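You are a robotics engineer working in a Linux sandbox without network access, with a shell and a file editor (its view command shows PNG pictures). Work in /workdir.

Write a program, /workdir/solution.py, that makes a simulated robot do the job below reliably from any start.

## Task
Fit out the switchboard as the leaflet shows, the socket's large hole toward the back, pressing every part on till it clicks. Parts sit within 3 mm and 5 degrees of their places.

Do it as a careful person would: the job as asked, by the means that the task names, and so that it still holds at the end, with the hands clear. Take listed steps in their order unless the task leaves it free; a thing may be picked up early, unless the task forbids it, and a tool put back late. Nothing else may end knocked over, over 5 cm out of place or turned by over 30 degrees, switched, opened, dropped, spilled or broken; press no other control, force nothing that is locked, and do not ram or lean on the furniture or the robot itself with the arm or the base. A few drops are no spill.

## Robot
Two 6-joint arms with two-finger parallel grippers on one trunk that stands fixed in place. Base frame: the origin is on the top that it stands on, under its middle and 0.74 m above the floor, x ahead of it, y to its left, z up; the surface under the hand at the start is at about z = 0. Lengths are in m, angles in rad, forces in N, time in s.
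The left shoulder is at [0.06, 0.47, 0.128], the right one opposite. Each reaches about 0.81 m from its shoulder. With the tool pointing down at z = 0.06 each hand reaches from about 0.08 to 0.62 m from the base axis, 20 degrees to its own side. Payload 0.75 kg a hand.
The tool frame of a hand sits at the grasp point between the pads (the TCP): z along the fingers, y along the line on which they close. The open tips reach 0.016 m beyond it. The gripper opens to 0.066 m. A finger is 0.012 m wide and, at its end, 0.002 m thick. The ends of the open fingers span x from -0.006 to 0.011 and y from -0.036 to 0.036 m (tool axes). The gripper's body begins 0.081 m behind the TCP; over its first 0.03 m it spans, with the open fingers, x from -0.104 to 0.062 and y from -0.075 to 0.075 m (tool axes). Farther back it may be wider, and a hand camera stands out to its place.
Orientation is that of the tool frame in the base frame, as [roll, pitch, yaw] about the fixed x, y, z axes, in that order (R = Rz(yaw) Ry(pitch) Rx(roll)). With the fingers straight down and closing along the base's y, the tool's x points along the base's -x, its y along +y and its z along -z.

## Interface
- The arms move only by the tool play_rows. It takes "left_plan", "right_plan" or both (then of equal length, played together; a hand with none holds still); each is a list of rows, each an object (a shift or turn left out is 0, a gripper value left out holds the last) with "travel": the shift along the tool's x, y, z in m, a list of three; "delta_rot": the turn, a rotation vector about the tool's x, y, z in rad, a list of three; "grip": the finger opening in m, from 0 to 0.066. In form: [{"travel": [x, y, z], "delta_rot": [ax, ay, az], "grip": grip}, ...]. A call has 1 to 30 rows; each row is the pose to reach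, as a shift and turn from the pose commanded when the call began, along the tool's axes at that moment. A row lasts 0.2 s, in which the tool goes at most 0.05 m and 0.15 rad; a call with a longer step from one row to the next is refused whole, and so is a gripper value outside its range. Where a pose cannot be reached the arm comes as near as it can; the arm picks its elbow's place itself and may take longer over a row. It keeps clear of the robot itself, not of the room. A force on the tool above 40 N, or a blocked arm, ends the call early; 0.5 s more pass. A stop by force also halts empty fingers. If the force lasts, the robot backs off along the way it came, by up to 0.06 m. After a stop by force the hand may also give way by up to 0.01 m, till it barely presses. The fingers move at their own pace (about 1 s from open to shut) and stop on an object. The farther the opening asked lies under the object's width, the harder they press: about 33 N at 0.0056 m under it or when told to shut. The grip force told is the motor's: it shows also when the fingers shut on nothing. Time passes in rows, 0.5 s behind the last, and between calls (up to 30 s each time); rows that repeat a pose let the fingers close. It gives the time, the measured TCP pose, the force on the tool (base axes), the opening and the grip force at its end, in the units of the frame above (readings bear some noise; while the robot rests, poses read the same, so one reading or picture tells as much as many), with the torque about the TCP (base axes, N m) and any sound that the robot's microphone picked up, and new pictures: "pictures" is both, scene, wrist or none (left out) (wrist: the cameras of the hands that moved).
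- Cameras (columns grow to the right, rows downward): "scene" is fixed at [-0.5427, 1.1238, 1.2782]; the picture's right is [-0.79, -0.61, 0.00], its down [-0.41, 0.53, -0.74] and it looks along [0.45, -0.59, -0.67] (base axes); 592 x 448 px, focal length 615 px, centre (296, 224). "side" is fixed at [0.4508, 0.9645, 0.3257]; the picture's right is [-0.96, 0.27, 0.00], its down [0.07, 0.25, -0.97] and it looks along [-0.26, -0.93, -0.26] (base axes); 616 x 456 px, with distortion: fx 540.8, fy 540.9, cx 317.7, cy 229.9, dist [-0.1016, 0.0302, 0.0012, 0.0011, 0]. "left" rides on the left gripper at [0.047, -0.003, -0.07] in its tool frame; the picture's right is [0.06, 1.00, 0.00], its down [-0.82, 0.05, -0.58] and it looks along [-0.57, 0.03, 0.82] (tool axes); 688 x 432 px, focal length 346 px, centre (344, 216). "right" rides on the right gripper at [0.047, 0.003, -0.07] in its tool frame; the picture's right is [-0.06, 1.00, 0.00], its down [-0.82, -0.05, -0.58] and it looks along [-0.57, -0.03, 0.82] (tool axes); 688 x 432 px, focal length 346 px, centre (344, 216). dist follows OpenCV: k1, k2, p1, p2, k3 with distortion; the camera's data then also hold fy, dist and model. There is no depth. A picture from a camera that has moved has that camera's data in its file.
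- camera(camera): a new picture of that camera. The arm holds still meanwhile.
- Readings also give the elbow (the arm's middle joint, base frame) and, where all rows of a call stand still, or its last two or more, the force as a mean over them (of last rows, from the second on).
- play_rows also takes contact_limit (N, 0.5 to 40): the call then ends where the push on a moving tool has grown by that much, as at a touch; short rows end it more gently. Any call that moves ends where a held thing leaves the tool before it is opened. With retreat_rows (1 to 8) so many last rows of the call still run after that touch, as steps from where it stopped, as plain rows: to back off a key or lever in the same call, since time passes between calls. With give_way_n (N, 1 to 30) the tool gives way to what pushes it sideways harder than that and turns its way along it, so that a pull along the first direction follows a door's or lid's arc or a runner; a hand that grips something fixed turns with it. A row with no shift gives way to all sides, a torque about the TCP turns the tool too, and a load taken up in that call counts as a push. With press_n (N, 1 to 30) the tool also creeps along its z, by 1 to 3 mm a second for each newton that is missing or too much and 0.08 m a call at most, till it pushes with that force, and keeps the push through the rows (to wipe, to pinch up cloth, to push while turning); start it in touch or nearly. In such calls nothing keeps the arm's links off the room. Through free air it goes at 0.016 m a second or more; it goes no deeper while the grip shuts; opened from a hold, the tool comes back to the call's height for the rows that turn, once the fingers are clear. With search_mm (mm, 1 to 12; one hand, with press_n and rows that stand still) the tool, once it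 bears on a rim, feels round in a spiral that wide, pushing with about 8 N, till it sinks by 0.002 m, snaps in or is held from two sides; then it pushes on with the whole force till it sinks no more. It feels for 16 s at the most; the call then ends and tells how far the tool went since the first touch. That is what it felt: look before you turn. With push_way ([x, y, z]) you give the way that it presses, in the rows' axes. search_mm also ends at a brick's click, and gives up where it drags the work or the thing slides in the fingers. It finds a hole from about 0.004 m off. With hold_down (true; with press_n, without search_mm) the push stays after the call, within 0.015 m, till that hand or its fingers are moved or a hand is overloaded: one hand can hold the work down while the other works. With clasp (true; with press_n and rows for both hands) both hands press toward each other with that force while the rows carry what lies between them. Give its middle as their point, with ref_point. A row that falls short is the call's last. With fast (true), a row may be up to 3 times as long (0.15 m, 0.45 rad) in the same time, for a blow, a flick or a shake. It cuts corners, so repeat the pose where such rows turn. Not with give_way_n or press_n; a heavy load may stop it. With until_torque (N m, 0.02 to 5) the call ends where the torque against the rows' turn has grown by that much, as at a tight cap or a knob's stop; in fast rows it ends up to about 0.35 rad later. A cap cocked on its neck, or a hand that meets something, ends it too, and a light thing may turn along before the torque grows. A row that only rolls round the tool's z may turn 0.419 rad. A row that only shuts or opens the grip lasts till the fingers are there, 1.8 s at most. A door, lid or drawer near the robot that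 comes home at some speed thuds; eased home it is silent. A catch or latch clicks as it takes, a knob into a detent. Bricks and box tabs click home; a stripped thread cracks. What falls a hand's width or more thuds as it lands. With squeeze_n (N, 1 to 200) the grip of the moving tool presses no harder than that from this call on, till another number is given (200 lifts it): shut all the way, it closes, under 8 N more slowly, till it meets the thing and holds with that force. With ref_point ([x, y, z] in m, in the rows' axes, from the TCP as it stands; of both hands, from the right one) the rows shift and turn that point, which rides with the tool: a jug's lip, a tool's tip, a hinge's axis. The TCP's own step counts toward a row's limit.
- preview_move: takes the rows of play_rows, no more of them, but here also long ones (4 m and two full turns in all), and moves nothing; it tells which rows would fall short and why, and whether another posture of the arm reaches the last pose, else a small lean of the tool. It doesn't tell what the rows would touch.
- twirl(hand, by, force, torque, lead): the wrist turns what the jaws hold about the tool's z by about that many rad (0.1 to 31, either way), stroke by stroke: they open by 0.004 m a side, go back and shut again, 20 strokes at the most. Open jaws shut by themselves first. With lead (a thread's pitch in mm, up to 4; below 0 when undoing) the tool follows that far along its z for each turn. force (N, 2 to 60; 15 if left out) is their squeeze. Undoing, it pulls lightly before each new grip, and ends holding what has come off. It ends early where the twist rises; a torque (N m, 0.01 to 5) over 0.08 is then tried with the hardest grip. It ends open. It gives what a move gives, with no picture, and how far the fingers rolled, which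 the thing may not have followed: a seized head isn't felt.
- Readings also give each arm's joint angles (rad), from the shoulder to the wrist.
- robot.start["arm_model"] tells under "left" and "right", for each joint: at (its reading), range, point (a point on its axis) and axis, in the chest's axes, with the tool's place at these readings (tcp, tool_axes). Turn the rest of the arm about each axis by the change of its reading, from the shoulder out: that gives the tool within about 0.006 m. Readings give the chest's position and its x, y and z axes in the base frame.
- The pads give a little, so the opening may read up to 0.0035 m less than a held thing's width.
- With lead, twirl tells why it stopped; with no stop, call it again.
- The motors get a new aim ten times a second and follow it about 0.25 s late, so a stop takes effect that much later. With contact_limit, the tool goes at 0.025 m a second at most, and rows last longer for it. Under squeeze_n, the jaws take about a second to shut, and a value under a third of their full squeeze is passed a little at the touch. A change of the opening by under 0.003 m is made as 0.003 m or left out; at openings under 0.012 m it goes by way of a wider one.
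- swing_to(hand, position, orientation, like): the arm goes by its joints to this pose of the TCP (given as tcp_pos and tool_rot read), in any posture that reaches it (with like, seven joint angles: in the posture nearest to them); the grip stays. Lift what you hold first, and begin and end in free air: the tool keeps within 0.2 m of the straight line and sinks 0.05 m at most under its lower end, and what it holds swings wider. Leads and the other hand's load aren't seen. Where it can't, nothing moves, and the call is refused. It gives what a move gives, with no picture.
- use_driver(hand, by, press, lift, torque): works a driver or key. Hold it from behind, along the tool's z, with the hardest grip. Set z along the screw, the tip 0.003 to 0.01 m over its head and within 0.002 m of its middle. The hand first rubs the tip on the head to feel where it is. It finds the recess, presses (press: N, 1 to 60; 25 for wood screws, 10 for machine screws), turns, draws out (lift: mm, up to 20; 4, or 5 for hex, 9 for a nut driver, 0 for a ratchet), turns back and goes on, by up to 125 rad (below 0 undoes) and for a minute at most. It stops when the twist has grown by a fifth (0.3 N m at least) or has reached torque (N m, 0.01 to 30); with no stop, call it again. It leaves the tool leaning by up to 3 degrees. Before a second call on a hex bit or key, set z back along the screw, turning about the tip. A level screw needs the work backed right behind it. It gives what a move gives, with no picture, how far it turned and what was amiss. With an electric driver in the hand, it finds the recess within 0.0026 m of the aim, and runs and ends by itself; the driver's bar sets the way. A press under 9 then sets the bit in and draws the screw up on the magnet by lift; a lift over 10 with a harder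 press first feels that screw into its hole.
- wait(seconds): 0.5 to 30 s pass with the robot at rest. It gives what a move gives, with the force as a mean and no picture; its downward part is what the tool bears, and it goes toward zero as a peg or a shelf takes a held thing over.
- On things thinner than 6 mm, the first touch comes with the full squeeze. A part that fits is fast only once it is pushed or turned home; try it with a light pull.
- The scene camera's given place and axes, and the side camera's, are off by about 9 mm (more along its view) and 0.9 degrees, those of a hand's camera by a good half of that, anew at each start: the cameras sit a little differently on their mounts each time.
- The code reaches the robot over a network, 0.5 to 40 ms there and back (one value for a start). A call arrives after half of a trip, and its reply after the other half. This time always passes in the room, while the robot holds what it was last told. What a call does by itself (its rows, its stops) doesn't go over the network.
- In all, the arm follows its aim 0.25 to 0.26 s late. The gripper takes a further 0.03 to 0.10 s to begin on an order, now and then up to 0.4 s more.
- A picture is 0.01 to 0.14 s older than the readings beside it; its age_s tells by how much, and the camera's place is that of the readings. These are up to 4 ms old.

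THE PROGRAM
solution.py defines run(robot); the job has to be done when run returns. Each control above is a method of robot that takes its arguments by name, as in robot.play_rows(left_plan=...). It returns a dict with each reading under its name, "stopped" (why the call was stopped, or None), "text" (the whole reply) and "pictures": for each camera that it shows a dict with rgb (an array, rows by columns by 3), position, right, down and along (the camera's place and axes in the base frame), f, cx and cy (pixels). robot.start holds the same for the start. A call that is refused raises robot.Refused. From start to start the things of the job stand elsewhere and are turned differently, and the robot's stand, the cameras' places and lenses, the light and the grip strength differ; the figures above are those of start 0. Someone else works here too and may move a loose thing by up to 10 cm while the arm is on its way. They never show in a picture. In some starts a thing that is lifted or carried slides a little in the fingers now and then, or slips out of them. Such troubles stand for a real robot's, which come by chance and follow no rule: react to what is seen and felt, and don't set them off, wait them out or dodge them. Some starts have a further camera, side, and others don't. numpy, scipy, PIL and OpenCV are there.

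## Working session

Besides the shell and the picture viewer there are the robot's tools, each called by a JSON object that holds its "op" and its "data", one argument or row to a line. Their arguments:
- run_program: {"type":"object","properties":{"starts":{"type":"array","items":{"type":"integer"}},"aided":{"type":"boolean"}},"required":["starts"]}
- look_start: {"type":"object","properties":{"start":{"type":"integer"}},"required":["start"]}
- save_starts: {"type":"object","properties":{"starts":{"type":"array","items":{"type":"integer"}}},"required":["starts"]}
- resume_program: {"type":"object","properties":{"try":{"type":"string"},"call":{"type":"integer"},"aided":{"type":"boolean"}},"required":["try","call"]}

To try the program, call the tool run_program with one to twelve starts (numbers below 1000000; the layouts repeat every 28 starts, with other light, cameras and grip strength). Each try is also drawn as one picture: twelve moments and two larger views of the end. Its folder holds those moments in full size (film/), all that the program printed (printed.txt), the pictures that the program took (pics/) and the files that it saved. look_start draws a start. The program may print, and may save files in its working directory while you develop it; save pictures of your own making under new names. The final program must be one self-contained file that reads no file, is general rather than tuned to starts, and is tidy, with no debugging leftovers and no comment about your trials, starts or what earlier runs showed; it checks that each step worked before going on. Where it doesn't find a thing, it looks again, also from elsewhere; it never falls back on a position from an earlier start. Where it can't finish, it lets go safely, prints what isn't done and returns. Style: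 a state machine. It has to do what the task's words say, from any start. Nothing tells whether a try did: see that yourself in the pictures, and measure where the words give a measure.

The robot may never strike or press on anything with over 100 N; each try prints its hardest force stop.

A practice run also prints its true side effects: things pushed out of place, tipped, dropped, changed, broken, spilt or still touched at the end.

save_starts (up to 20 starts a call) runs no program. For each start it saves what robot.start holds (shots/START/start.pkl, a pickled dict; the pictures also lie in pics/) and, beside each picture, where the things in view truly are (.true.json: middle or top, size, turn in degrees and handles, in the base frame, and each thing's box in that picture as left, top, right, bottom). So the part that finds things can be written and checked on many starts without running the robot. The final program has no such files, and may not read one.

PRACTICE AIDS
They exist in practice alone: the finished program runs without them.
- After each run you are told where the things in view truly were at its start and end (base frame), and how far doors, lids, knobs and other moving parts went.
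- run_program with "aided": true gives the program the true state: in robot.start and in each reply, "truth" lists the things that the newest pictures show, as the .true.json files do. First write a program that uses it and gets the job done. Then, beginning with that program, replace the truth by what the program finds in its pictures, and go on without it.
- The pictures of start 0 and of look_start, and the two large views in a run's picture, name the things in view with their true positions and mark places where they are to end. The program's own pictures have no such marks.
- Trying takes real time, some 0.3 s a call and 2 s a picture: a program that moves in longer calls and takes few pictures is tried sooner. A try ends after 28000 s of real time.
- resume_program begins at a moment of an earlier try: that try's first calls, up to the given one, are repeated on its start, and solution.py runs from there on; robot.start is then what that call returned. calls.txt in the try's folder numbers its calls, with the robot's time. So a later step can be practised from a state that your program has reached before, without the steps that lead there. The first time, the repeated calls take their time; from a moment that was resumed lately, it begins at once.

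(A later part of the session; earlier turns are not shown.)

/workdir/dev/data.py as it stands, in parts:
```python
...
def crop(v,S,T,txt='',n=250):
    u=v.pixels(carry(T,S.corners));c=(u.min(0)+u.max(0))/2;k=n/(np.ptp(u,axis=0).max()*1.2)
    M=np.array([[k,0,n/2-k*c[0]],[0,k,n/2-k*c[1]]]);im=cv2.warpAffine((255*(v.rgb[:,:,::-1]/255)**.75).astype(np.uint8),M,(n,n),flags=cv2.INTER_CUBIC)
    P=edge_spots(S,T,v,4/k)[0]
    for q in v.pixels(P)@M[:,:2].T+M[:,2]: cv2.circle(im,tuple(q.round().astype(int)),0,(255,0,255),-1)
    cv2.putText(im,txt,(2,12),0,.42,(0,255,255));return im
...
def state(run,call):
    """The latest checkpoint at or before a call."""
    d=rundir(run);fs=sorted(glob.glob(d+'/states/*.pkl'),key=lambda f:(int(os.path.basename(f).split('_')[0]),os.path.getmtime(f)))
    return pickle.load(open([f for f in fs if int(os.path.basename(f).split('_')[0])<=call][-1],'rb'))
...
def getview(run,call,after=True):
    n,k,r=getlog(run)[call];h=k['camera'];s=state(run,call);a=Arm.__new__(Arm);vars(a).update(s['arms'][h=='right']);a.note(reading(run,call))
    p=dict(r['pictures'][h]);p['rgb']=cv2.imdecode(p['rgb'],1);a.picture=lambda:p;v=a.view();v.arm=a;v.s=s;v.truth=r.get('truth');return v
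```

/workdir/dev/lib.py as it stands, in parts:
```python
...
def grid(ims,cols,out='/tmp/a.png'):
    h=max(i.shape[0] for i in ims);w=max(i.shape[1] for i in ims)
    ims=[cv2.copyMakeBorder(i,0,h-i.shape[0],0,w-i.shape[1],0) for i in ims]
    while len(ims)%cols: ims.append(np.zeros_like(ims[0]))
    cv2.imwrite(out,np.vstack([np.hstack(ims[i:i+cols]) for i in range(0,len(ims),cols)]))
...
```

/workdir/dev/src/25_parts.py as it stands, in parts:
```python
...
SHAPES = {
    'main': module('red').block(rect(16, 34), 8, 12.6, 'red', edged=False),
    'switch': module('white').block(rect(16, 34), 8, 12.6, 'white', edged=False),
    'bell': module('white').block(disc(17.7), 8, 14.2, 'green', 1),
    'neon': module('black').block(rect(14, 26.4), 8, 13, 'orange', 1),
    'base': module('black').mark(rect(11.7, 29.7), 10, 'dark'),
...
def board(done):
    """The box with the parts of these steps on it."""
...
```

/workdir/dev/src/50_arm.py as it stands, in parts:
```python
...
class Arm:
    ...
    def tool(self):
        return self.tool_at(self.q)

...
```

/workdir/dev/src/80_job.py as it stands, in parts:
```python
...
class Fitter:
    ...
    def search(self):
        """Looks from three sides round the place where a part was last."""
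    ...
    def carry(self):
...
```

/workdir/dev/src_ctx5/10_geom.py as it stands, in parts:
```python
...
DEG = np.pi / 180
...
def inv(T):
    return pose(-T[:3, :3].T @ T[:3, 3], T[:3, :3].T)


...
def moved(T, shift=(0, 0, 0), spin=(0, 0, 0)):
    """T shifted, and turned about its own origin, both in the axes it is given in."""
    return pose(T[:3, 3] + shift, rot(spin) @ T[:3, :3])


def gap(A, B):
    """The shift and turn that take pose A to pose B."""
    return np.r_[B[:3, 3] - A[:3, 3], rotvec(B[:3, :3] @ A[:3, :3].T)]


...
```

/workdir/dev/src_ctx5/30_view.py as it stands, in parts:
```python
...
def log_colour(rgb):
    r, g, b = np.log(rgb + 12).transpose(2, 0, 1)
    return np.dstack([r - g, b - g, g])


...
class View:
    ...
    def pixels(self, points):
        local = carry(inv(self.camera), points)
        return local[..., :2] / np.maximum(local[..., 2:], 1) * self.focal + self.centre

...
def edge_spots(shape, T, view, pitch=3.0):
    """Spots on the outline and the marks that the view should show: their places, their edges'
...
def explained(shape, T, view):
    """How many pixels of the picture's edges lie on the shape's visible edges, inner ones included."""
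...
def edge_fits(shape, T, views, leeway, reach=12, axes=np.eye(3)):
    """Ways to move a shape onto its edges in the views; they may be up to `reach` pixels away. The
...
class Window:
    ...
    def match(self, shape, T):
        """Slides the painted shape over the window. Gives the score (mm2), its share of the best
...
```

```bash
cd /workdir/dev; grep -h -B6 -A4 "STOP" ../runs/023_start16/notes.txt | cut -c1-260 | head -50; awk '/== ALIGN 11 /{f=1} /== CHOOSE 11 /{f=0} f' ../runs/023_start22/notes.txt | grep -E "peck|hold|push|TROUBLE" | cut -c1-150
```

```text
[689]    square 0.719 0.644 view 47 heading 150 | true regulator [-2.1  0.5  0.3] t0 y-31
[689]    plan cost 3.3 (here 0.4, direct 3.3)
[689] == PICK 4 regulator right t=0 wall=1525
[691]    second look [ 0.2  0.3  0.2  0.1 -0.1 -0.1] 0.97
[694]    at grasp [-0.1 -1.  -0.9  0.  -0.1  0.2] 59.0
[695]    width 44.0 45.0
[696]    STOP stopped in row 6 (right hand): the held thing left the tool; the commanded pose is now the measured one t: 1412.8
left_tcp_pos: [0.345, 0.4344, 0.238]
left_tool_rot: [3.063, 0.033, 3.012]
left_wrist_force: [0.3, 0.0, -0.1]
left_moment: [0.01, 0.01, -0.01]
--
[1199]    second look [ 0.  -0.   1.3  0.  -0.1 -0.2] 0.93
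[1202]    at grasp [-0.1 -0.7 -0.1  0.  -0.1  0.2] 59.0
[1203]    width 44.0 45.0
[1204] == CARRY 4 regulator right t=2432 wall=2882
[1205]    hold [ 0.  -0.  -0.1 -0.1 -0.1  0.1] 0.85 | true regulator [-1.1 -0.   0.2] t0 y-1
[1205] == ALIGN 4 regulator right t=0 wall=2883
[1206]    STOP stopped in row 5 (right hand): the held thing left the tool; the commanded pose is now the measured one t: 2434.5
left_tcp_pos: [0.345, 0.4344, 0.238]
left_tool_rot: [3.063, 0.033, 3.012]
left_wrist_force: [0.0, 0.0, -0.1]
left_moment: [-0.01, -0.01, -0.02]
[588]    hold [ 0.8  0.1 -3.1  0.  -3.9  0. ] 0.97 | true carrier [-6.8  3.1 -2.5] t0 y90
[590]    hold [ 0.2  0.1 -0.3 -0.  -0.1  0. ] 0.97 | true carrier [-6.2  3.1 -3.5] t4 y90
[593]    peck [-0. -0.] [0.  0.8 7.3] from [ 0.1  0.2 10.6 -0.   0.1  0. ] [-1.2  2.3 10.1]
[596]    hold [ 0.2  0.1 -0.3  0.   0.   0. ] 0.96 | true carrier [-6.8  3.3 -3.4] t4 y90
[599]    peck [-0.1  0.1] [-0.1  0.8  8.6] from [ 0.4  0.2 12.2  0.2 -0.1 -0.1] [-1.7  4.8  8.9]
[602]    hold [-0.2  0.1  0.3  0.  -0.   0. ] 0.97 | true carrier [-6.5  2.5 -3.4] t4 y90
[605]    peck [-0.2 -0.2] [-0.2  0.1  8.6] from [ 0.2 -0.1 11.8 -0.  -0.1  0.1] [-1.   3.3  8.5]
[608]    hold [ 0.   0.1 -0.   0.  -0.   0. ] 0.98 | true carrier [-7.   3.1 -3.5] t4 y90
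[611]    peck [-0.7  0.3] [-0.1  0.4  7.5] from [-0.1 -0.7 14.2 -0.2  0.  -0.4] [-0.8  0.1  8.9]
[614]    hold [ 0.2  0.1 -0.3  0.   0.   0. ] 0.97 | true carrier [-6.4  2.8 -3.1] t4 y90
[617]    peck [ 0.5 -0.3] [0.3 0.6 9.2] from [ 0.4 -0.3 11.4  0.1 -0.1 -0.1] [-0.2  2.4 10.1]
[620]    hold [-0.2  0.1  0.3  0.  -0.   0. ] 0.97 | true carrier [-6.2  2.7 -3.1] t4 y90
[623]    peck [ 0.1 -1. ] [0.1 0.7 7.5] from [-0.1 -0.2 10.3  0.1  0.  -0.3] [ 1.4 -0.9 11.2]
[626]    hold [-0.   0.1  0.   0.  -0.   0. ] 0.98 | true carrier [-7.2  2.3 -3. ] t4 y90
[629]    peck [-0.4  1. ] [-0.6  2.2 10.4] from [ 2.  -0.1 14.  -0.  -0.2 -0.1] [-2.4  4.1 13.3]
[632]    hold [ 0.2  0.1 -0.3  0.   0.   0. ] 0.96 | true carrier [-6.1  3.4 -3.4] t4 y90
[635]    peck [0.1 1.7] [ 0.2  3.3 11. ] from [ 3.3 -0.1 13.  -0.2  0.  -0. ] [-1.2  0.5 17.5]
[638]    hold [-0.2  0.1  0.4  0.  -0.   0. ] 0.97 | true carrier [-7.1  3.1 -2.4] t4 y90
[641]    peck [-0.6  0.4] [-0.3  0.8  8. ] from [-0.5  0.4 10.7 -0.   0.2 -0.1] [-3.1  1.9  9. ]
[642] TROUBLE the carrier does not enter
[645]    hold [ 0.   0.1 -0.   0.  -0.  -0. ] 0.97 | true carrier [-7.   2.9 -3. ] t4 y90
[647]    hold [ 0.  0. -0.  0. -0.  0.] 0.97 | true carrier [-7.   0.9 -3. ] t4 y61
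[666]    hold [-0.7  0.  -1.1 -0.1 -0.1  0.2] 0.98 | true carrier [-7.3 -1.6  0.3] t0 y61
[669]    hold [ 0.7  0.2  1.2 -0.  -0.3  0.1] 0.96 | true carrier [-7.8  2.  -1.6] t2 y-90
[671]    hold [-0.2 -0.1  0.8 -0.   0.8  0. ] 0.98 | true carrier [-6.9  2.3 -1.3] t2 y-90
[674]    peck [-0. -0.] [-0.3  0.3  6.6] from [-0.5  0.9 14.6  0.1 -0.2  0.1] [-1.5 -2.1  7.2]
[675]    push 0 [ 0.5  0.3  6.3  0.1  0.1 -0.1] [-0.1 -1.8  8.5]
[676]    push 4 [ 0.6  0.2  4.3  0.2 -0.  -0.1] [-4.2 -6.9  8. ]
[677]    push 4 [ 0.5  0.2  4.2  0.2 -0.  -0.1] [ 0.9  1.7 12.7]
[678]    push 8 [ 0.4  0.1  0.6 -0.   0.1 -0.2] [ 0.9  1.  15. ]
```

```bash
cd /workdir/dev; cat > q36.py <<'E'
import re,glob,sys
kind=sys.argv[1]
for d in sorted(glob.glob('/workdir/runs/019*')+glob.glob('/workdir/runs/02[3-9]*')+glob.glob('/workdir/runs/0[3-9]*')):
    if len(sys.argv)>2 and not d[14:].startswith(tuple(sys.argv[2:])): continue
    out=[];cur=None
    for l in open(d+'/notes.txt'):
        m=re.match(r'\[(\d+)\] == (\w+) (\d+) (\w+) (\w+)',l)
        if m: cur=m[4]
        if cur!=kind: continue
        v=[x.split() for x in re.findall(r'\[([-\d\. e+]+)\]',l)]
        if ' hold ' in l: t=re.search(r' t(\d+) y',l);tl=t and t[1]
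        if ' peck ' in l: out.append('(%s,%s,%s t%s)'%(*v[2],tl))
        if ' push ' in l: out.append('%s:%s'%(l.split()[2],v[1][2]))
        if 'snap' in l: out.append('SNAP')
        if 'TROUBLE' in l: out.append('T!')
    if out: print(d[14:],' '.join(out))
E
python3 q36.py carrier
```

```text
019_start1 (0.2,0.9,6.4 t1) 0:6. 4:4.4 4:4.2 SNAP 8:0.9
019_start10 (0.8,1.3,11.2 t5) (1.6,1.1,11.9 t3) (1.1,0.3,8. t3) (1.3,0.9,11.2 t3) (1.1,0.8,10.2 t3) (1.,0.3,7.6 t2) (-0.5,2.8,10.5 t2) (-0.1,0.7,8.3 t2) (0.9,0.4,7. t2)
019_start11 (0.8,0.1,7.1 t1) 0:7. 4:5.3 4:5.1 SNAP 8:1.2
019_start12 (0.5,0.5,6.9 t4) SNAP 0:4.8
019_start4 T! T! T! T!
019_start5 (0.9,0.5,8.2 t4) (0.3,0.8,8. t4) (0.6,0.7,8.7 t4) (0.6,0.9,8. t4) (1.2,-2.,12.7 t4) (0.3,0.6,8.8 t4) (0.6,-2.7,12.5 t4) (0.5,1.3,11.9 t4) (0.3,0.5,8.4 t4) (1.1,1.4,11.9 t4) T! (0.7,1.5,10.9 t3) (2.1,1.4,11.1 t3) (0.3,0.6,8.3 t3) (0.2,0.4,8.5 t3) (0.2,1.2,10.9 t3) (-0.9,-2.3,12.4 t3) (0.3,0.3,8.4 t4) (0.7,1.1,11.2 t4) (0.6,1.1,8.4 t4) (0.2,1.5,11.1 t4) T!
019_start6 (-0.1,0.5,6.6 t2) 0:6.4 4:6.1 SNAP 8:2.9
019_start8 (0.5,0.4,6.9 t2)
019_start9 (0.3,0.3,6.4 t1) 0:6.2 4:4.5 4:4.3 SNAP 8:0.8
023_start18 (0.4,0.6,8.3 t3) (0.1,0.9,9.4 t2) (0.4,0.3,6.5 t3) 0:6.4 4:6. SNAP 8:2.3
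023_start19 (0.2,0.,5.8 t0) 0:5.6 4:4.3 SNAP 8:0.8
023_start22 (0.,0.8,7.3 t4) (-0.1,0.8,8.6 t4) (-0.2,0.1,8.6 t4) (-0.1,0.4,7.5 t4) (0.3,0.6,9.2 t4) (0.1,0.7,7.5 t4) (-0.6,2.2,10.4 t4) (0.2,3.3,11. t4) (-0.3,0.8,8. t4) T! (-0.3,0.3,6.6 t2) 0:6.3 4:4.3 4:4.2 SNAP 8:0.6
```

```bash
cd /workdir/dev; grep -B14 "^\[588\]    hold" ../runs/023_start22/notes.txt | cut -c1-150; cat > q37.py <<'E'
from data import *
ims=[]
for run,c in (('023_start22',586),('023_start22',588),('023_start22',669),('023_start19',0)):
    if c==0: continue
    v=getview(run,c);s0=state(run,c-1);s1=state(run,c+1);S=SHAPES['carrier'];b=s1['bench']
    for H in (s0['f']['hold'],s1['f']['hold']):
        if H is not None: ims.append(crop(v,S,v.arm.tool@H,str(c),440))
grid(ims,3)
E
python3 q37.py
```

```text
[573]    box [-0.1  0.   0.4  0.1  0.3 -0. ] 0.89
[573]    seated [-0.1 -0.  -1.3  0.  -0.1  0. ] 0.93 | true knob [-5.3  2.4 -0.8] t0 y64
[573] == CHOOSE 10 knob right t=0 wall=1037
[573] == INSPECT 11 carrier right t=0 wall=1037
[577]    examine carrier t90 11455 0.79; carrier t0 48868 0.99;
[577]    close carrier [261.1 101.1  15.8] tilt 0 share 0.71 met 0.99 | true carrier [-8.1  1.9  1.2] t0 y-90
[577]    plan cost 3.0 (here 0.4, direct 3.0)
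[577] == PICK 11 carrier left t=0 wall=1045
[579]    second look [-0.  -0.1  0.4 -0.1  0.   0.1] 1.00
[582]    at grasp [-0.5 -0.6  0.2 -0.2 -0.   0.1] 48.0
[583]    width 33.0 34.0
[584] == CARRY 11 carrier left t=1022 wall=1052
[585]    hold [-0.7 -0.  -0.7  0.  -0.   0. ] 0.97 | true carrier [-8.4  1.9  0.6] t0 y-90
[585] == ALIGN 11 carrier left t=0 wall=1053
[588]    hold [ 0.8  0.1 -3.1  0.  -3.9  0. ] 0.97 | true carrier [-6.8  3.1 -2.5] t0 y90Traceback (most recent call last):
  File "/workdir/dev/q37.py", line 5, in <module>
    v=getview(run,c);s0=state(run,c-1);s1=state(run,c+1);S=SHAPES['carrier'];b=s1['bench']
  File "/workdir/dev/data.py", line 53, in getview
    n,k,r=getlog(run)[call];h=k['camera'];s=state(run,call);a=Arm.__new__(Arm);vars(a).update(s['arms'][h=='right']);a.note(reading(run,call))
                              ~^^^^^^^^^^
KeyError: 'camera'
```

View /tmp/a.png

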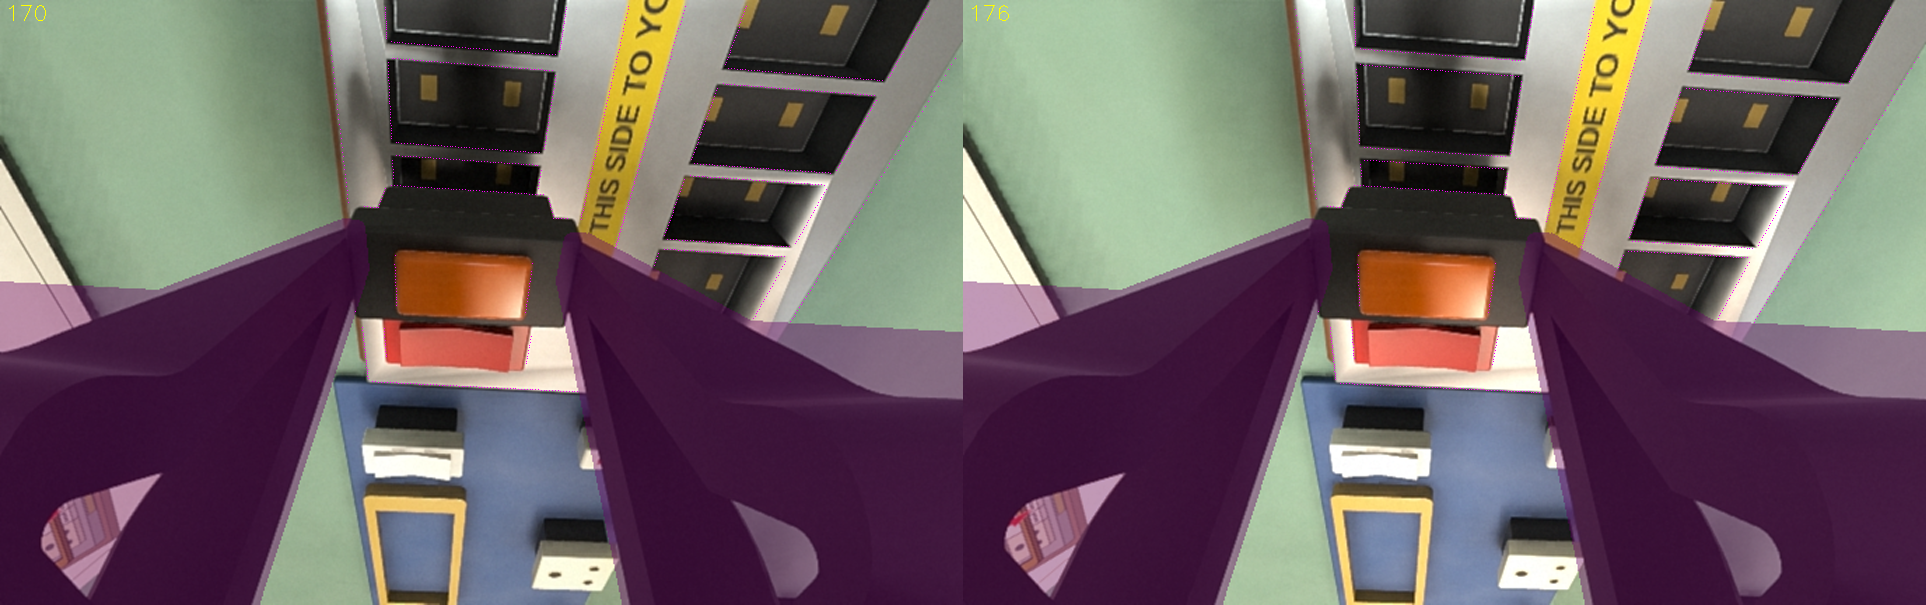

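```bash
cd /workdir/dev; cat > q37.py <<'E'
from data import *
ims=[]
for run,c in (('023_start22',585),('023_start22',588),('023_start22',669)):
    v=getview(run,c);s0=state(run,c-1);s1=state(run,c+1);S=SHAPES['carrier'];b=s1['bench']
    for H in (s0['f']['hold'],s1['f']['hold']):
        if H is not None: ims.append(crop(v,S,v.arm.tool@H,str(c),440))
grid(ims[0::2]+ims[1::2],3)
E
python3 q37.py
```

```text
(no output)
```

View /tmp/a.png

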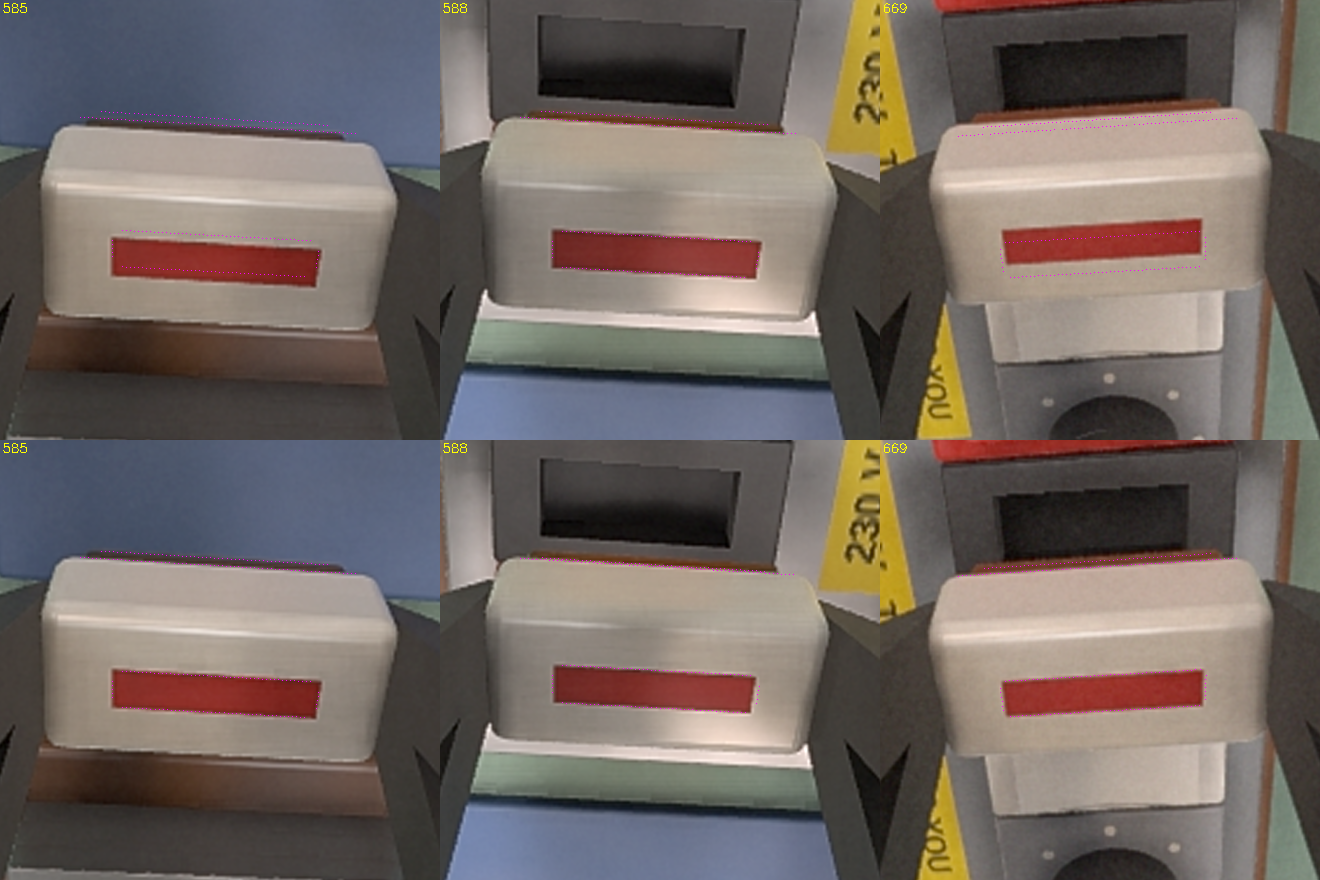

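```bash
cd /workdir/dev; cat > q38.py <<'E'
from data import *
np.set_printoptions(precision=1,suppress=True,linewidth=200)
for run,c in (('023_start22',588),('023_start22',669)):
    v=getview(run,c);s0=state(run,c-1);S=SHAPES['carrier'];b=s0['bench'];tool=v.arm.tool;T=tool@s0['f']['hold'];axes=tool[:3,:3]
    v.screens=[(board(tuple(b['done'])),b['box'])]
    starts = [(moved(T, spin=axes[:, 1] * pitch * DEG), free) for pitch, free in ((0, 0.12), (0, 4), (-12, 4), (12, 4))]
    for start,free in starts:
        for sc,F,met in edge_fits(S, start, [v], (2, 0.4, 1.5, 0.25, free, 0.25), 14, axes):
            print(c,free,gap(s0['f']['hold'],inv(tool)@F)*(1,1,1,57,57,57),'%.2f %.2f %.0f'%(sc,met,explained(S,F,v)),len(edge_spots(S,F,v)[0]))
    print(s0['f']['hold'])
    u=v.pixels(carry(T,np.array([[5.2,0,-8],[-5.2,0,-8],[8,0,0],[-8,0,0]])));print(u)
    x=int(u[0,0]);lc=log_colour(v.rgb)-v.cast
    for y in range(int(u[:,1].min())-4,int(u[:,1].min())+9): print(y,v.rgb[y,x-10:x+10].mean(0),lc[y,x-10:x+10].mean(0).round(2).tolist())
E
python3 q38.py
```

```text
588 0.12 [-0.  0. -0. -0. -0.  0.] 0.80 0.95 329 119
588 0.12 [-0.  0. -0. -0. -0.  0.] 0.80 0.95 329 119
588 0.12 [-0.  0. -0. -0. -0.  0.] 0.81 0.96 329 119
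588 0.12 [-0.  0. -0. -0. -0.  0.] 0.80 0.95 329 118
588 0.12 [-0.  0. -0. -0. -0.  0.] 0.80 0.95 329 119
588 4 [ 0.2 -0.  -0.6 -0.  -0.6  0. ] 0.80 0.94 340 120
588 4 [ 0.7  0.1 -2.8 -0.  -3.7  0. ] 0.79 0.96 443 120
588 4 [ 0.7  0.1 -2.8 -0.  -3.6  0. ] 0.80 0.96 442 120
588 4 [ 0.7  0.1 -2.8 -0.  -3.7  0. ] 0.79 0.96 445 120
588 4 [ 0.7  0.1 -2.8 -0.  -3.6  0. ] 0.79 0.96 442 120
588 4 [ -1.   -0.    0.2  -0.  -16.8   0. ] 0.36 0.47 161 89
588 4 [ 0.8  0.1 -3.1  0.  -3.8  0. ] 0.79 0.97 446 121
588 4 [ 0.8  0.1 -3.1  0.  -3.9  0. ] 0.79 0.97 446 121
588 4 [ 0.8  0.1 -3.1  0.  -3.9  0. ] 0.79 0.97 446 121
588 4 [ -1.4   0.1   0.7   0.  -20.    0. ] 0.57 0.83 275 89
588 4 [ 0.5 -0.2 -0.4 -0.  17.5  0. ] 0.37 0.61 210 86
588 4 [ 0.4  0.  -2.1 -0.  -3.3  0. ] 0.69 0.88 434 120
588 4 [ 0.4 -0.  -2.1 -0.  -3.3  0. ] 0.70 0.90 436 120
588 4 [ 0.4  0.  -2.2 -0.  -3.3  0. ] 0.70 0.90 436 120
588 4 [ 1.4 -0.  -0.4 -0.   5.2  0. ] 0.52 0.72 333 118
[[ 1.  -0.  -0.   2.2]
 [-0.  -1.   0.   0. ]
 [-0.   0.  -1.  20.5]
 [ 0.   0.   0.   1. ]]
[[350.4 130.1]
 [347.9 161.2]
 [351.7 131.2]
 [347.6 181.2]]
126 [64.2 59.2 57.4] [0.029999999329447746, -0.009999999776482582, 4.199999809265137]
127 [61.9 56.5 54.9] [0.03999999910593033, -0.0, 4.159999847412109]
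128 [63.  55.7 53.5] [0.07000000029802322, -0.009999999776482582, 4.150000095367432]
129 [69.1 55.2 50. ] [0.15000000596046448, -0.05999999865889549, 4.139999866485596]
130 [74.8 49.3 37.1] [0.3100000023841858, -0.20999999344348907, 4.050000190734863]
131 [73.6 38.3 19.5] [0.5, -0.46000000834465027, 3.8499999046325684]
132 [71.6 34.4 13.4] [0.550000011920929, -0.5899999737739563, 3.7699999809265137]
133 [118.9  87.1  67.4] [0.28999999165534973, -0.25999999046325684, 4.449999809265137]
134 [165.9 140.9 121.8] [0.11999999731779099, -0.10999999940395355, 4.96999979019165]
135 [156.9 135.9 116.3] [0.10000000149011612, -0.11999999731779099, 4.929999828338623]
136 [157.3 137.8 117.6] [0.09000000357627869, -0.12999999523162842, 4.949999809265137]
137 [157.2 137.7 117.7] [0.09000000357627869, -0.12999999523162842, 4.940000057220459]
138 [156.2 136.9 117.2] [0.09000000357627869, -0.11999999731779099, 4.940000057220459]
669 0.12 [-1.1 -0.   4.3 -0.  -0.1  0. ] 0.58 0.73 359 128
669 0.12 [ 0.7  0.1  1.2 -0.   0.   0. ] 0.66 0.78 280 130
669 0.12 [ 0.8  0.1  1.2 -0.   0.   0. ] 0.65 0.77 281 130
669 0.12 [ 0.7  0.1  1.3 -0.   0.   0.1] 0.66 0.79 284 130
669 0.12 [ 0.7 -0.2  1.3 -0.   0.   0.1] 0.65 0.76 285 130
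669 4 [-0.4 -0.   2.6 -0.  -1.5  0. ] 0.62 0.75 350 127
669 4 [ 0.5 -0.   2.  -0.   0.5  0.1] 0.85 0.99 295 129
669 4 [ 0.6  0.2  1.5 -0.   0.   0.1] 0.82 0.96 284 129
669 4 [ 0.6  0.2  1.4 -0.  -0.   0.1] 0.83 0.96 285 130
669 4 [ 0.3 -0.   2.9 -0.   2.3  0.1] 0.77 0.99 339 126
669 4 [ 0.2 -0.1  1.3 -0.  -8.8  0. ] 0.36 0.46 218 97
669 4 [ 0.6 -0.   1.7 -0.   0.1  0.1] 0.81 0.99 291 129
669 4 [ 0.7  0.2  1.2  0.  -0.2  0.1] 0.79 0.96 295 130
669 4 [ 0.7 -0.2  1.2 -0.  -0.2  0. ] 0.79 0.96 297 130
669 4 [ 0.7  0.2  1.2 -0.  -0.3  0.1] 0.79 0.96 300 130
669 4 [ 0.2 -0.  -1.3 -0.   7.4  0. ] 0.43 0.68 227 96
669 4 [ 1.3  0.5 -1.   0.  -3.4  0. ] 0.58 0.81 391 101
669 4 [ 1.3 -0.1 -1.  -0.  -3.4  0. ] 0.56 0.78 363 101
669 4 [ 0.2 -0.  -1.3 -0.   7.4  0. ] 0.44 0.68 227 96
669 4 [ 0.2 -0.  -1.3 -0.   7.5  0. ] 0.43 0.68 227 96
[[-1.   0.  -0.   1.6]
 [ 0.   1.   0.   0. ]
 [ 0.   0.  -1.  18.4]
 [ 0.   0.   0.   1. ]]
[[353.3 166.7]
 [351.3 132.3]
 [354.4 189.1]
 [351.2 133.5]]
128 [86.2 43.2 27.5] [0.5299999713897705, -0.3199999928474426, 4.019999980926514]
129 [83.5 39.3 23.3] [0.5699999928474426, -0.36000001430511475, 3.940000057220459]
130 [93.1 52.  37.5] [0.46000000834465027, -0.25999999046325684, 4.150000095367432]
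131 [145.6 108.8  96.1] [0.23000000417232513, -0.10000000149011612, 4.769999980926514]
132 [182.1 150.6 136.9] [0.12999999523162842, -0.07000000029802322, 5.099999904632568]
133 [176.7 148.9 133.9] [0.10999999940395355, -0.07999999821186066, 5.090000152587891]
134 [174.5 147.6 132.1] [0.10999999940395355, -0.09000000357627869, 5.079999923706055]
135 [175.8 148.4 133.1] [0.10999999940395355, -0.07999999821186066, 5.079999923706055]
136 [174.6 147.6 132.1] [0.10999999940395355, -0.09000000357627869, 5.079999923706055]
137 [173.9 147.6 131.9] [0.10999999940395355, -0.09000000357627869, 5.079999923706055]
138 [174.1 147.6 132.4] [0.10999999940395355, -0.07999999821186066, 5.079999923706055]
139 [174.  147.7 132.6] [0.10999999940395355, -0.07999999821186066, 5.079999923706055]
140 [173.2 148.1 132.8] [0.10000000149011612, -0.07999999821186066, 5.079999923706055]
```

```bash
cd /workdir/dev; grep -H "close carrier" ../runs/019*/notes.txt ../runs/023*/notes.txt | cut -c9-130; cat ds2.py | head -40; ls *.py
```

```text
019_start1/notes.txt:[516]    close carrier [262.8 160.6  15.8] tilt 0 share 0.73 met 0.99 | true carrier [-5.8 -0.6  1.2]
019_start10/notes.txt:[568]    close carrier [258.6 154.8  16.3] tilt 0 share 0.77 met 0.98 | true carrier [-5.6 -1.8  0.7
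019_start11/notes.txt:[501]    close carrier [254.  153.4  16.6] tilt 0 share 0.78 met 0.99 | true carrier [-1.  -0.4  0.4
019_start12/notes.txt:[570]    close carrier [257.1  56.5  16.4] tilt 0 share 0.70 met 0.99 | true carrier [-4.1 -3.5  0.6
019_start13/notes.txt:[662]    close carrier [252.8  99.9  17. ] tilt 0 share 0.77 met 0.98 | true carrier [-1.8  1.1  0. 
019_start4/notes.txt:[657]    close carrier [350.4 251.3   5.3] tilt 85 share 0.76 met 0.88 | true carrier [-2.4  0.7  8.7
019_start4/notes.txt:[669]    close carrier [350.9 250.9   5.5] tilt 85 share 0.76 met 0.86 | true carrier [-2.9  1.1  8.5
019_start4/notes.txt:[683]    close carrier [351.2 250.2  11.5] tilt 89 share 0.75 met 0.79 | true carrier [-3.2  1.8  2.5
019_start4/notes.txt:[695]    close carrier [355.9 248.    5.2] tilt 85 share 0.79 met 0.66 | true carrier [-3.9  2.   8.8
019_start4/notes.txt:[709]    close carrier [355.2 245.3   9.1] tilt 85 share 0.80 met 0.80 | true carrier [-3.2  4.7  4.9
019_start5/notes.txt:[481]    close carrier [259.5 152.6  17.1] tilt 0 share 0.68 met 1.00 | true carrier [-6.5  0.4 -0.1]
019_start5/notes.txt:[565]    close carrier [281.5 207.6  16.4] tilt 0 share 0.77 met 1.00 | true carrier [-6.5  0.4  0.6]
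019_start5/notes.txt:[649]    close carrier [130.   68.7  10.7] tilt 0 share 0.70 met 1.00 | true carrier [-6.  -0.7  0.3]
019_start6/notes.txt:[499]    close carrier [256.1 152.4  16.4] tilt 0 share 0.79 met 0.99 | true carrier [-3.1  0.6  0.6]
019_start8/notes.txt:[657]    close carrier [254.3 151.4  16.2] tilt 0 share 0.76 met 0.99 | true carrier [-1.3  1.6  0.8]
019_start9/notes.txt:[449]    close carrier [202.4 145.3  16.5] tilt 0 share 0.71 met 0.99 | true carrier [ 4.6 -0.3  0.5]
023_start18/notes.txt:[554]    close carrier [203.3 392.6   6.2] tilt 80 share 0.71 met 0.98 | true carrier [-0.3  0.4  1.
023_start18/notes.txt:[573]    close carrier [340.8 197.7  15.7] tilt 0 share 0.81 met 1.00 | true carrier [-2.8 -2.7  1.3
023_start19/notes.txt:[728]    close carrier [261.4 152.1  16.1] tilt 0 share 0.72 met 0.99 | true carrier [-8.4  0.9  0.9
023_start22/notes.txt:[577]    close carrier [261.1 101.1  15.8] tilt 0 share 0.71 met 0.99 | true carrier [-8.1  1.9  1.2
023_start22/notes.txt:[655]    close carrier [154.7   4.9  10.5] tilt 0 share 0.65 met 0.99 | true carrier [-6.7  1.1  0.5
023_start26/notes.txt:[980]    close carrier [296.9 418.7   7. ] tilt 83 share 0.62 met 0.91 | true carrier [-3.9 -2.7  4.
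023_start26/notes.txt:[989]    close carrier [ 373.6 -290.5   11.1] tilt 109 share 0.63 met 0.64 | true regulator [-23.6  
023_start26/notes.txt:[993]    close carrier [ 344.4 -263.6   13.8] tilt 22 share 0.67 met 0.56 | true regulator [ 5.6 -6.
023_start26/notes.txt:[997]    close carrier [ 359.  -254.8   11.9] tilt 91 share 0.40 met 0.62 | true regulator [ -9.  -1
from ds import *
from data import _logs
runs=[os.path.basename(d) for d in sorted(glob.glob('/workdir/runs/%s*'%sys.argv[1]))]
for run in runs:
    D=build([run])
    for o in D: o['truth']=[t for t in o['truth']]
    pickle.dump(D,open('/tmp/ds_%s.pkl'%run,'wb'))
a1.py
a2.py
b1.py
b2.py
b3.py
ba.py
ba2.py
base.py
build.py
c1.py
c2.py
c3.py
c4.py
c5.py
c6.py
c7.py
data.py
drop.py
ds.py
ds2.py
e1.py
e2.py
e3.py
e4.py
ed.py
eng0.py
f1.py
f2.py
geo.py
k1.py
k2.py
kin.py
lib.py
lint.py
m1.py
m2.py
mont.py
p1.py
p2.py
p3.py
plot.py
q1.py
q10.py
q11.py
q12.py
q13.py
q14.py
q15.py
q16.py
q17.py
q18.py
q19.py
q2.py
q20.py
q21.py
q22.py
q23.py
q24.py
q25.py
q26.py
q3.py
q30.py
q31.py
q32.py
q33.py
q34.py
q35.py
q36.py
q37.py
q38.py
q4.py
q5.py
q6.py
q7.py
q8.py
q9.py
r.py
rec.py
rect.py
s1.py
s2.py
s3.py
sm.py
t1.py
t2.py
t3.py
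t4.py
t5.py
t6.py
t7.py
v1.py
v2.py
v3.py
v4.py
w1.py
x1.py
x1a.py
x1b.py
x2.py
x3.py
x4.py
x5.py
x6.py
xh.py
```

```bash
cd /workdir/dev; ls /tmp/*.pkl; cat q22.py q23.py q24.py | head -90; cat > q39.py <<'E'
from data import *
ims=[]
for run,c in (('023_start18',554),('023_start26',980),('019_start4',657),('023_start18',573)):
    v=getview(run,c);s=state(run,c+1);p=s['part'];ims.append(crop(v,SHAPES['carrier'],p['T'],str(c),400))
grid(ims,4)
E
python3 q39.py
```

```text
/tmp/cal.pkl
/tmp/col.pkl
/tmp/ds_019_start1.pkl
/tmp/ds_019_start10.pkl
/tmp/ds_019_start11.pkl
/tmp/ds_019_start12.pkl
/tmp/ds_019_start13.pkl
/tmp/ds_019_start15.pkl
/tmp/ds_019_start21.pkl
/tmp/ds_019_start4.pkl
/tmp/ds_019_start5.pkl
/tmp/ds_019_start6.pkl
/tmp/ds_019_start8.pkl
/tmp/ds_019_start9.pkl
/tmp/ex0.pkl
/tmp/ex1.pkl
/tmp/fing.pkl
/tmp/hold18.pkl
/tmp/kobs.pkl
/tmp/lag.pkl
/tmp/pecks.pkl
/tmp/press.pkl
/tmp/q21.pkl
/tmp/self.pkl
/tmp/truths.pkl
import pickle,numpy as np
np.set_printoptions(precision=1,suppress=True)
R=pickle.load(open('/tmp/q21.pkl','rb'));print(len(R))
for k in sorted({r['kind'] for r in R}):
  for lev in (1,0):
    rs=[r for r in R if r['kind']==k and r['n']<=3 and (r['t0']<1.5)==lev]
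    if not rs: continue
    e=lambda key:np.array([abs(r[key]-r['tt']) for r in rs])
    print('%-9s'%k,'level' if lev else 'other',len(rs),'tilt err med/90 A %.1f %.1f B %.1f %.1f'%(*np.percentile(e('tA'),[50,90]),*np.percentile(e('tB'),[50,90])),'ratio',np.percentile([r['ratio'] for r in rs],[50,90,100]).round(2).tolist(),'dA',np.median([r['dA'][[0,2]] for r in rs],0),np.std([r['dA'][[0,2]] for r in rs],0),'dB',np.median([r['dB'][[0,2,4]] for r in rs],0))
print()
for r in R:
    if r['n']<=3 and r['t0']<20 and (r['ratio']>1.12 or abs(r['tA']-r['tt'])>1.6): print(r['run'][9:],r['call'],r['kind'],r['n'],'t0 %.0f'%r['t0'],'ratio %.2f'%r['ratio'],'dB',r['dB'][[0,2,4]],'met %.2f %.2f'%(r['mA'],r['mB']),'tA %.1f tB %.1f true %d'%(r['tA'],r['tB'],r['tt']))
from ds import *
def samples(kind,roles=('hold_CARRY','hold_ALIGN')):
    out=[]
    for o in load('019','hold'):
        s=o['s']
        if s['part']['kind']!=kind or s['f']['hold'] is None: continue
        if o['role']=='hold_CARRY':
            key=(o['run'],s['f']['width'],tuple(s['part']['T'][:3,3]))
            if not out or out[-1][3]!=key: H=s['f']['hold'];lev=tilt(s['part']['T'])<1*DEG;n=0
        n+=1
        if n<=2 and lev and o['role'] in roles: out.append((o,H,o['tool']@H,key))
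    return out
if __name__=='__main__':
    ims=[]
    for kind in sys.argv[1:]:
        S=SHAPES[kind]
        for o,H,T,_ in samples(kind)[::3][:4 if len(sys.argv)>2 else 6]:
            v=V(o);b=bench_of(o['s']);v.screens=[(b.board,b.box)]
            F=max(edge_fits(S,T,[v],(1,0.4,0.7,0.25,0.12,0.25),8,o['tool'][:3,:3]),key=lambda f:f[0])
            ims.append(crop(v,S,F[1],'%s %d %.2f'%(o['run'][9:],o['call'],F[2]),470))
    grid(ims[:6] if len(sys.argv)==2 else ims[:3]+ims[4:7],3)
from q23 import *
kind=sys.argv[1]
MK={'carrier':(lambda p:Shape().block(rect(p[0],p[1]),-p[6],2,'gold').block(rect(16,34),0,14,'white',p[2]).mark(rect(p[3],p[4]),max(p[5],13.9),'red'),[10.5,27.9,1.55,4,20,14.2,8]),
 'neon':(lambda p:module('black').block(rect(p[0],p[1]),8,p[2],'orange',p[3]),[14,26.4,13,1]),
 'knob':(lambda p:Shape().block(disc(28),0,p[0],'black',p[1]).mark(disc(p[2]),min(p[3],15.45),'chrome'),[14.7,.6,20.5,15.4])}
mk,p0=MK[kind];p0=np.array(p0,float)
D=[]
for o,H,T,_ in samples(kind):
    v=V(o);b=bench_of(o['s']);v.screens=[(b.board,b.box)];ax=o['tool'][:3,:3]
    F=max(edge_fits(SHAPES[kind],T,[v],(1,0.4,0.7,0.25,0.12,0.25),8,ax),key=lambda f:f[0])
    if F[2]>.7 and np.linalg.norm(gap(T,F[1])[:3])<2: D.append((v,T,F[1],ax,(1,0.4,0.5,0.25,0.12,0.25)))
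for o in load('019','second'):
    if o['s']['part']['kind']==kind and tilt(o['s']['part']['T'])<1*DEG:
        v=V(o);T=o['s2']['part']['T'];D.append((v,T,T,np.eye(3),(2,2,1,.2,.2,2)))
print(len(D))
def resid(S,v,T):
    motion,slope,like=edge_evidence(S,T,[v],6);steps=np.arange(-5,5.1,.5)
    peaks=(slope[:,2:-2]>=slope[:,3:-1])&(slope[:,2:-2]>slope[:,1:-3]);score=peaks*(slope/(slope+12)*(.12+like))[:,2:-2]*np.exp(-.5*(steps/1.2)**2)
    rows,best=np.arange(len(score)),score.argmax(1);b,pk,a=(slope[rows,best+k] for k in (0,2,4))
    off=steps[best]+np.clip((b-a)/(2*(b-2*pk+a)-1e-6),-.5,.5);w=(score.max(1)>.003)*pk**2/(pk**2+64)
    return (w*np.log1p((off/.6)**2)).sum()/w.sum()
def cost(p,show=False):
    S=mk(p);c=[];ds=[]
    for v,T,F,ax,lee in D:
        sc=np.kron(np.eye(2),ax)/(np.array(lee)*(1,1,1,DEG,DEG,DEG));st=sc@sc.T
        _,G,met=settle_on_edges(S,F,[v],st,T);c.append(resid(S,v,G))
        if show and lee[0]==1:
            sc=np.kron(np.eye(2),ax)/(np.array((2,.4,1.5,.25,4,.25))*(1,1,1,DEG,DEG,DEG));B=max(edge_fits(S,T,[v],(2,.4,1.5,.25,4,.25),10,ax),key=lambda f:f[2]*explained(S,f[1],v))
            ds.append(np.r_[gap(T,G)[:3]@ax,met,gap(T,B[1])[3:]@ax[:,1]/DEG,B[2]])
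    if show: print(p.round(2),np.mean(c).round(3),'A shift,met; B pitch,met: mean',np.mean(ds,0).round(2),'sd',np.std(ds,0).round(2))
    return np.mean(c)
best=cost(p0,True);p=p0.copy()
for step in (.4,.2,.2,.1):
    for i in range(len(p)):
        for sg in (1,-1):
            ok=False
            for _ in range(4):
                q=p.copy();q[i]+=sg*step;c=cost(q)
                if c<best-1e-3: best,p,ok=c,q,True
                else: break
            if ok: break
cost(p,True)
```

View /tmp/a.png

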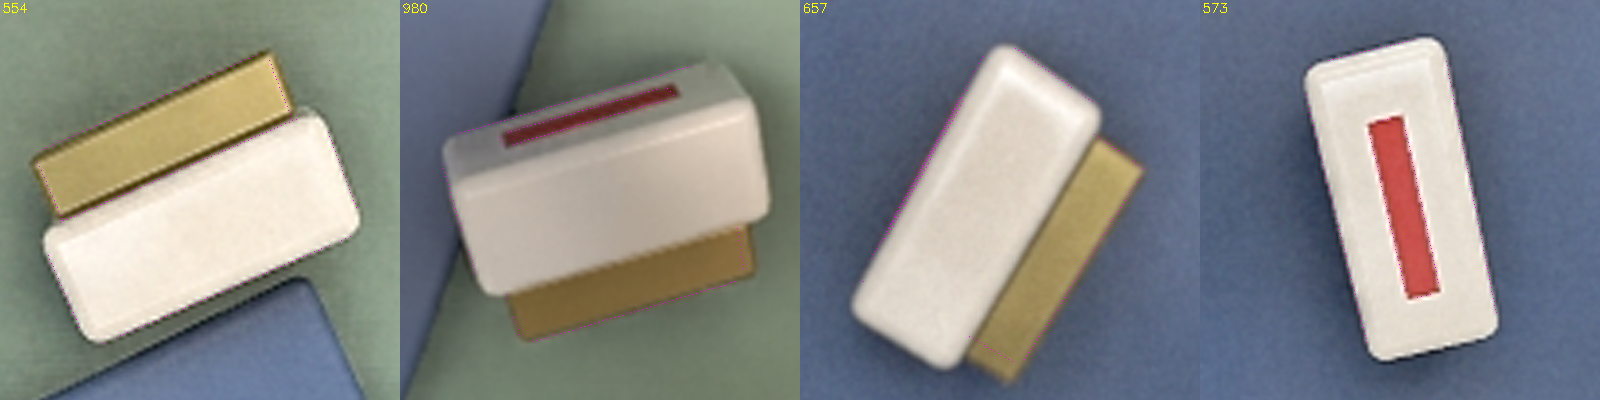

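```bash
cd /workdir/dev; cat ds.py q21.py
```

```text
from data import *
import re
def build(runs):
    out=[]
    for run in runs:
        d=rundir(run);st=None;role=None
        for line in open(d+'/notes.txt'):
            m=re.match(r'\[(\d+)\]\s+(\S+) ?(\S*)',line)
            if not m: continue
            c,w,w2=int(m[1]),m[2],m[3]
            if w=='==': st=w2;continue
            if w not in('examine','second','hold','seated','close'): continue
            if w=='close' and out and out[-1]['call']==c and out[-1]['run']==run: continue
            w='examine' if w=='close' else w
            v=getview(run,c);fs=sorted((int(os.path.basename(f).split('_')[0]),os.path.getmtime(f),f) for f in glob.glob(d+'/states/*.pkl'))
            s=pickle.load(open([f for n,_,f in fs if n<c][-1],'rb'));later=[f for n,_,f in fs if n>=c]
            if not later or s['part'] is None: continue
            s2=pickle.load(open(later[0],'rb'))
            out.append(dict(run=run,call=c,role=w if w!='hold' else 'hold_'+st,png=getlog(run)[c][2]['pictures'][v.arm.name]['rgb'],pic={k:getlog(run)[c][2]['pictures'][v.arm.name][k] for k in('f','cx','cy')},
              camera=v.camera,cast=v.cast,tool=v.arm.tool,opening=v.arm.opening,truth=[t for t in v.truth or [] if t['name'] in NAMES or 'box' in t['name']],s=s,s2=s2,hand=v.arm.name))
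        _logs.clear()
    return out
from data import _logs
def V(o):
    v=View(dict(rgb=cv2.imdecode(o['png'],1),**o['pic']),o['camera'],o['cast']);cover_fingers(v,o['tool'],o['opening']);return v
def bench_of(s):
    b=Bench([a['shoulder'] for a in s['arms']]);vars(b).update(s['bench']);b.loose=[Sighting(**p) for p in s['loose']];return b
def true_of(o,point):
    c=[t for t in o['truth'] if t['name'] in NAMES]
    if not c: return None
    t=min(c,key=lambda t:np.linalg.norm(np.array(t['centre'])*1e3-point));return dict(t,kind=NAMES[t['name']],c=np.array(t['centre'])*1e3)
def load(pat,role=None):
    for f in sorted(glob.glob('/tmp/ds_%s*.pkl'%pat)):
        for o in pickle.load(open(f,'rb')):
            if role is None or o['role'].startswith(role): yield o
from ds import *
from multiprocessing import Pool
def one(run):
    out=[];seq=0
    for o in load(run+'.pk'[:0],'hold'):
        if o['run']!=run: continue
        s=o['s'];k=s['part']['kind'];S=SHAPES[k]
        if s['f']['hold'] is None: continue
        if o['role']=='hold_CARRY' and s['f']['may_seat'] and o['call']-int(0)>0 and (not out or out[-1]['width']!=(s['f']['width'],s['f']['step'],tuple(s['part']['T'][:3,3]))): H=s['f']['hold'];seq+=1;n=0;t0=tilt(s['part']['T'])/DEG
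        n+=1
        if n>4: continue
        v=V(o);b=bench_of(s);v.screens=[(b.board,b.box)];tool=o['tool'];axes=tool[:3,:3];T=tool@H
        val=lambda f: explained(S,f[1],v)*f[2]
        A=max(edge_fits(S,T,[v],(1,0.4,0.7,0.25,0.12,0.25),6,axes),key=val)
        starts=[moved(T,spin=axes[:,1]*p*DEG) for p in (0,-12,12)]
        Bs=[f for st in starts for f in edge_fits(S,st,[v],(2,0.4,1.5,0.25,4,0.25),14,axes)];B=max(Bs,key=val)
        t=true_of(o,carry(T,S.middle))
        d=lambda F:gap(H,inv(tool)@F[1])*(1,1,1,57.3,57.3,57.3)
        out.append(dict(run=run,call=o['call'],kind=k,seq=seq,n=n,t0=t0,role=o['role'],width=(s['f']['width'],s['f']['step'],tuple(s['part']['T'][:3,3])),ratio=val(B)/max(val(A),1),dA=d(A),dB=d(B),mA=A[2],mB=B[2],tP=tilt(T)/DEG,tA=tilt(A[1])/DEG,tB=tilt(B[1])/DEG,tt=t['tilt'],
            eP=(t['c']-carry(T,S.middle))@axes,eA=(t['c']-carry(A[1],S.middle))@axes,eB=(t['c']-carry(B[1],S.middle))@axes))
    return out
if __name__=='__main__':
    with Pool(2) as p: R=sum(p.map(one,['019_start%d'%s for s in (1,4,5,6,8,9,10,11,12,13,15,21)],1),[])
    pickle.dump(R,open('/tmp/q21.pkl','wb'))
```

```bash
cd /workdir/dev; cp -r src src_ctx6; (time python3 ds2.py 023) 2>&1 | tail -3; cat lib.py; cat ex*.py 2>/dev/null | head -5; grep -l "ex0.pkl\|ex%d" *.py
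```

```text
real	0m18.097s
user	0m13.261s
sys	0m3.766s
import glob,os,pickle,sys,time
def log(*a): pass
_d=os.path.dirname(os.path.abspath(__file__))
for _f in sorted(glob.glob(_d+'/src/*.py')): exec(compile(open(_f).read(),_f,'exec'),globals())
np.set_printoptions(suppress=True,linewidth=200,precision=2)
def draw(view,items,sc=2,im=None):
    if im is None:
        im=view.rgb[:,:,::-1].copy();im[view.blind>0]=im[view.blind>0]*.6+(40,0,40)
        im=cv2.resize(im.astype(np.uint8),None,fx=sc,fy=sc,interpolation=cv2.INTER_CUBIC)
    for S,T,txt in items:
        P=edge_spots(S,T,view,2)[0]
        for q in view.pixels(P): cv2.circle(im,tuple(((q+.5)*sc-.5).round().astype(int)),0,(255,0,255),-1)
        if txt: cv2.putText(im,txt,tuple((view.pixels(T[:3,3])*sc+(-30,-14*sc)).astype(int)),0,.45,(0,255,255),1)
    return im
def grid(ims,cols,out='/tmp/a.png'):
    h=max(i.shape[0] for i in ims);w=max(i.shape[1] for i in ims)
    ims=[cv2.copyMakeBorder(i,0,h-i.shape[0],0,w-i.shape[1],0) for i in ims]
    while len(ims)%cols: ims.append(np.zeros_like(ims[0]))
    cv2.imwrite(out,np.vstack([np.hstack(ims[i:i+cols]) for i in range(0,len(ims),cols)]))
NAMES={'red main switch':'main','white switch module':'switch','green bell push':'bell','orange neon indicator':'neon','black fuse base':'base','grey fan regulator':'regulator','three pin socket module':'socket','black regulator knob':'knob','china fuse carrier':'carrier','gold cover frame':'frame'}

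BOX=board(())
q10.py
```

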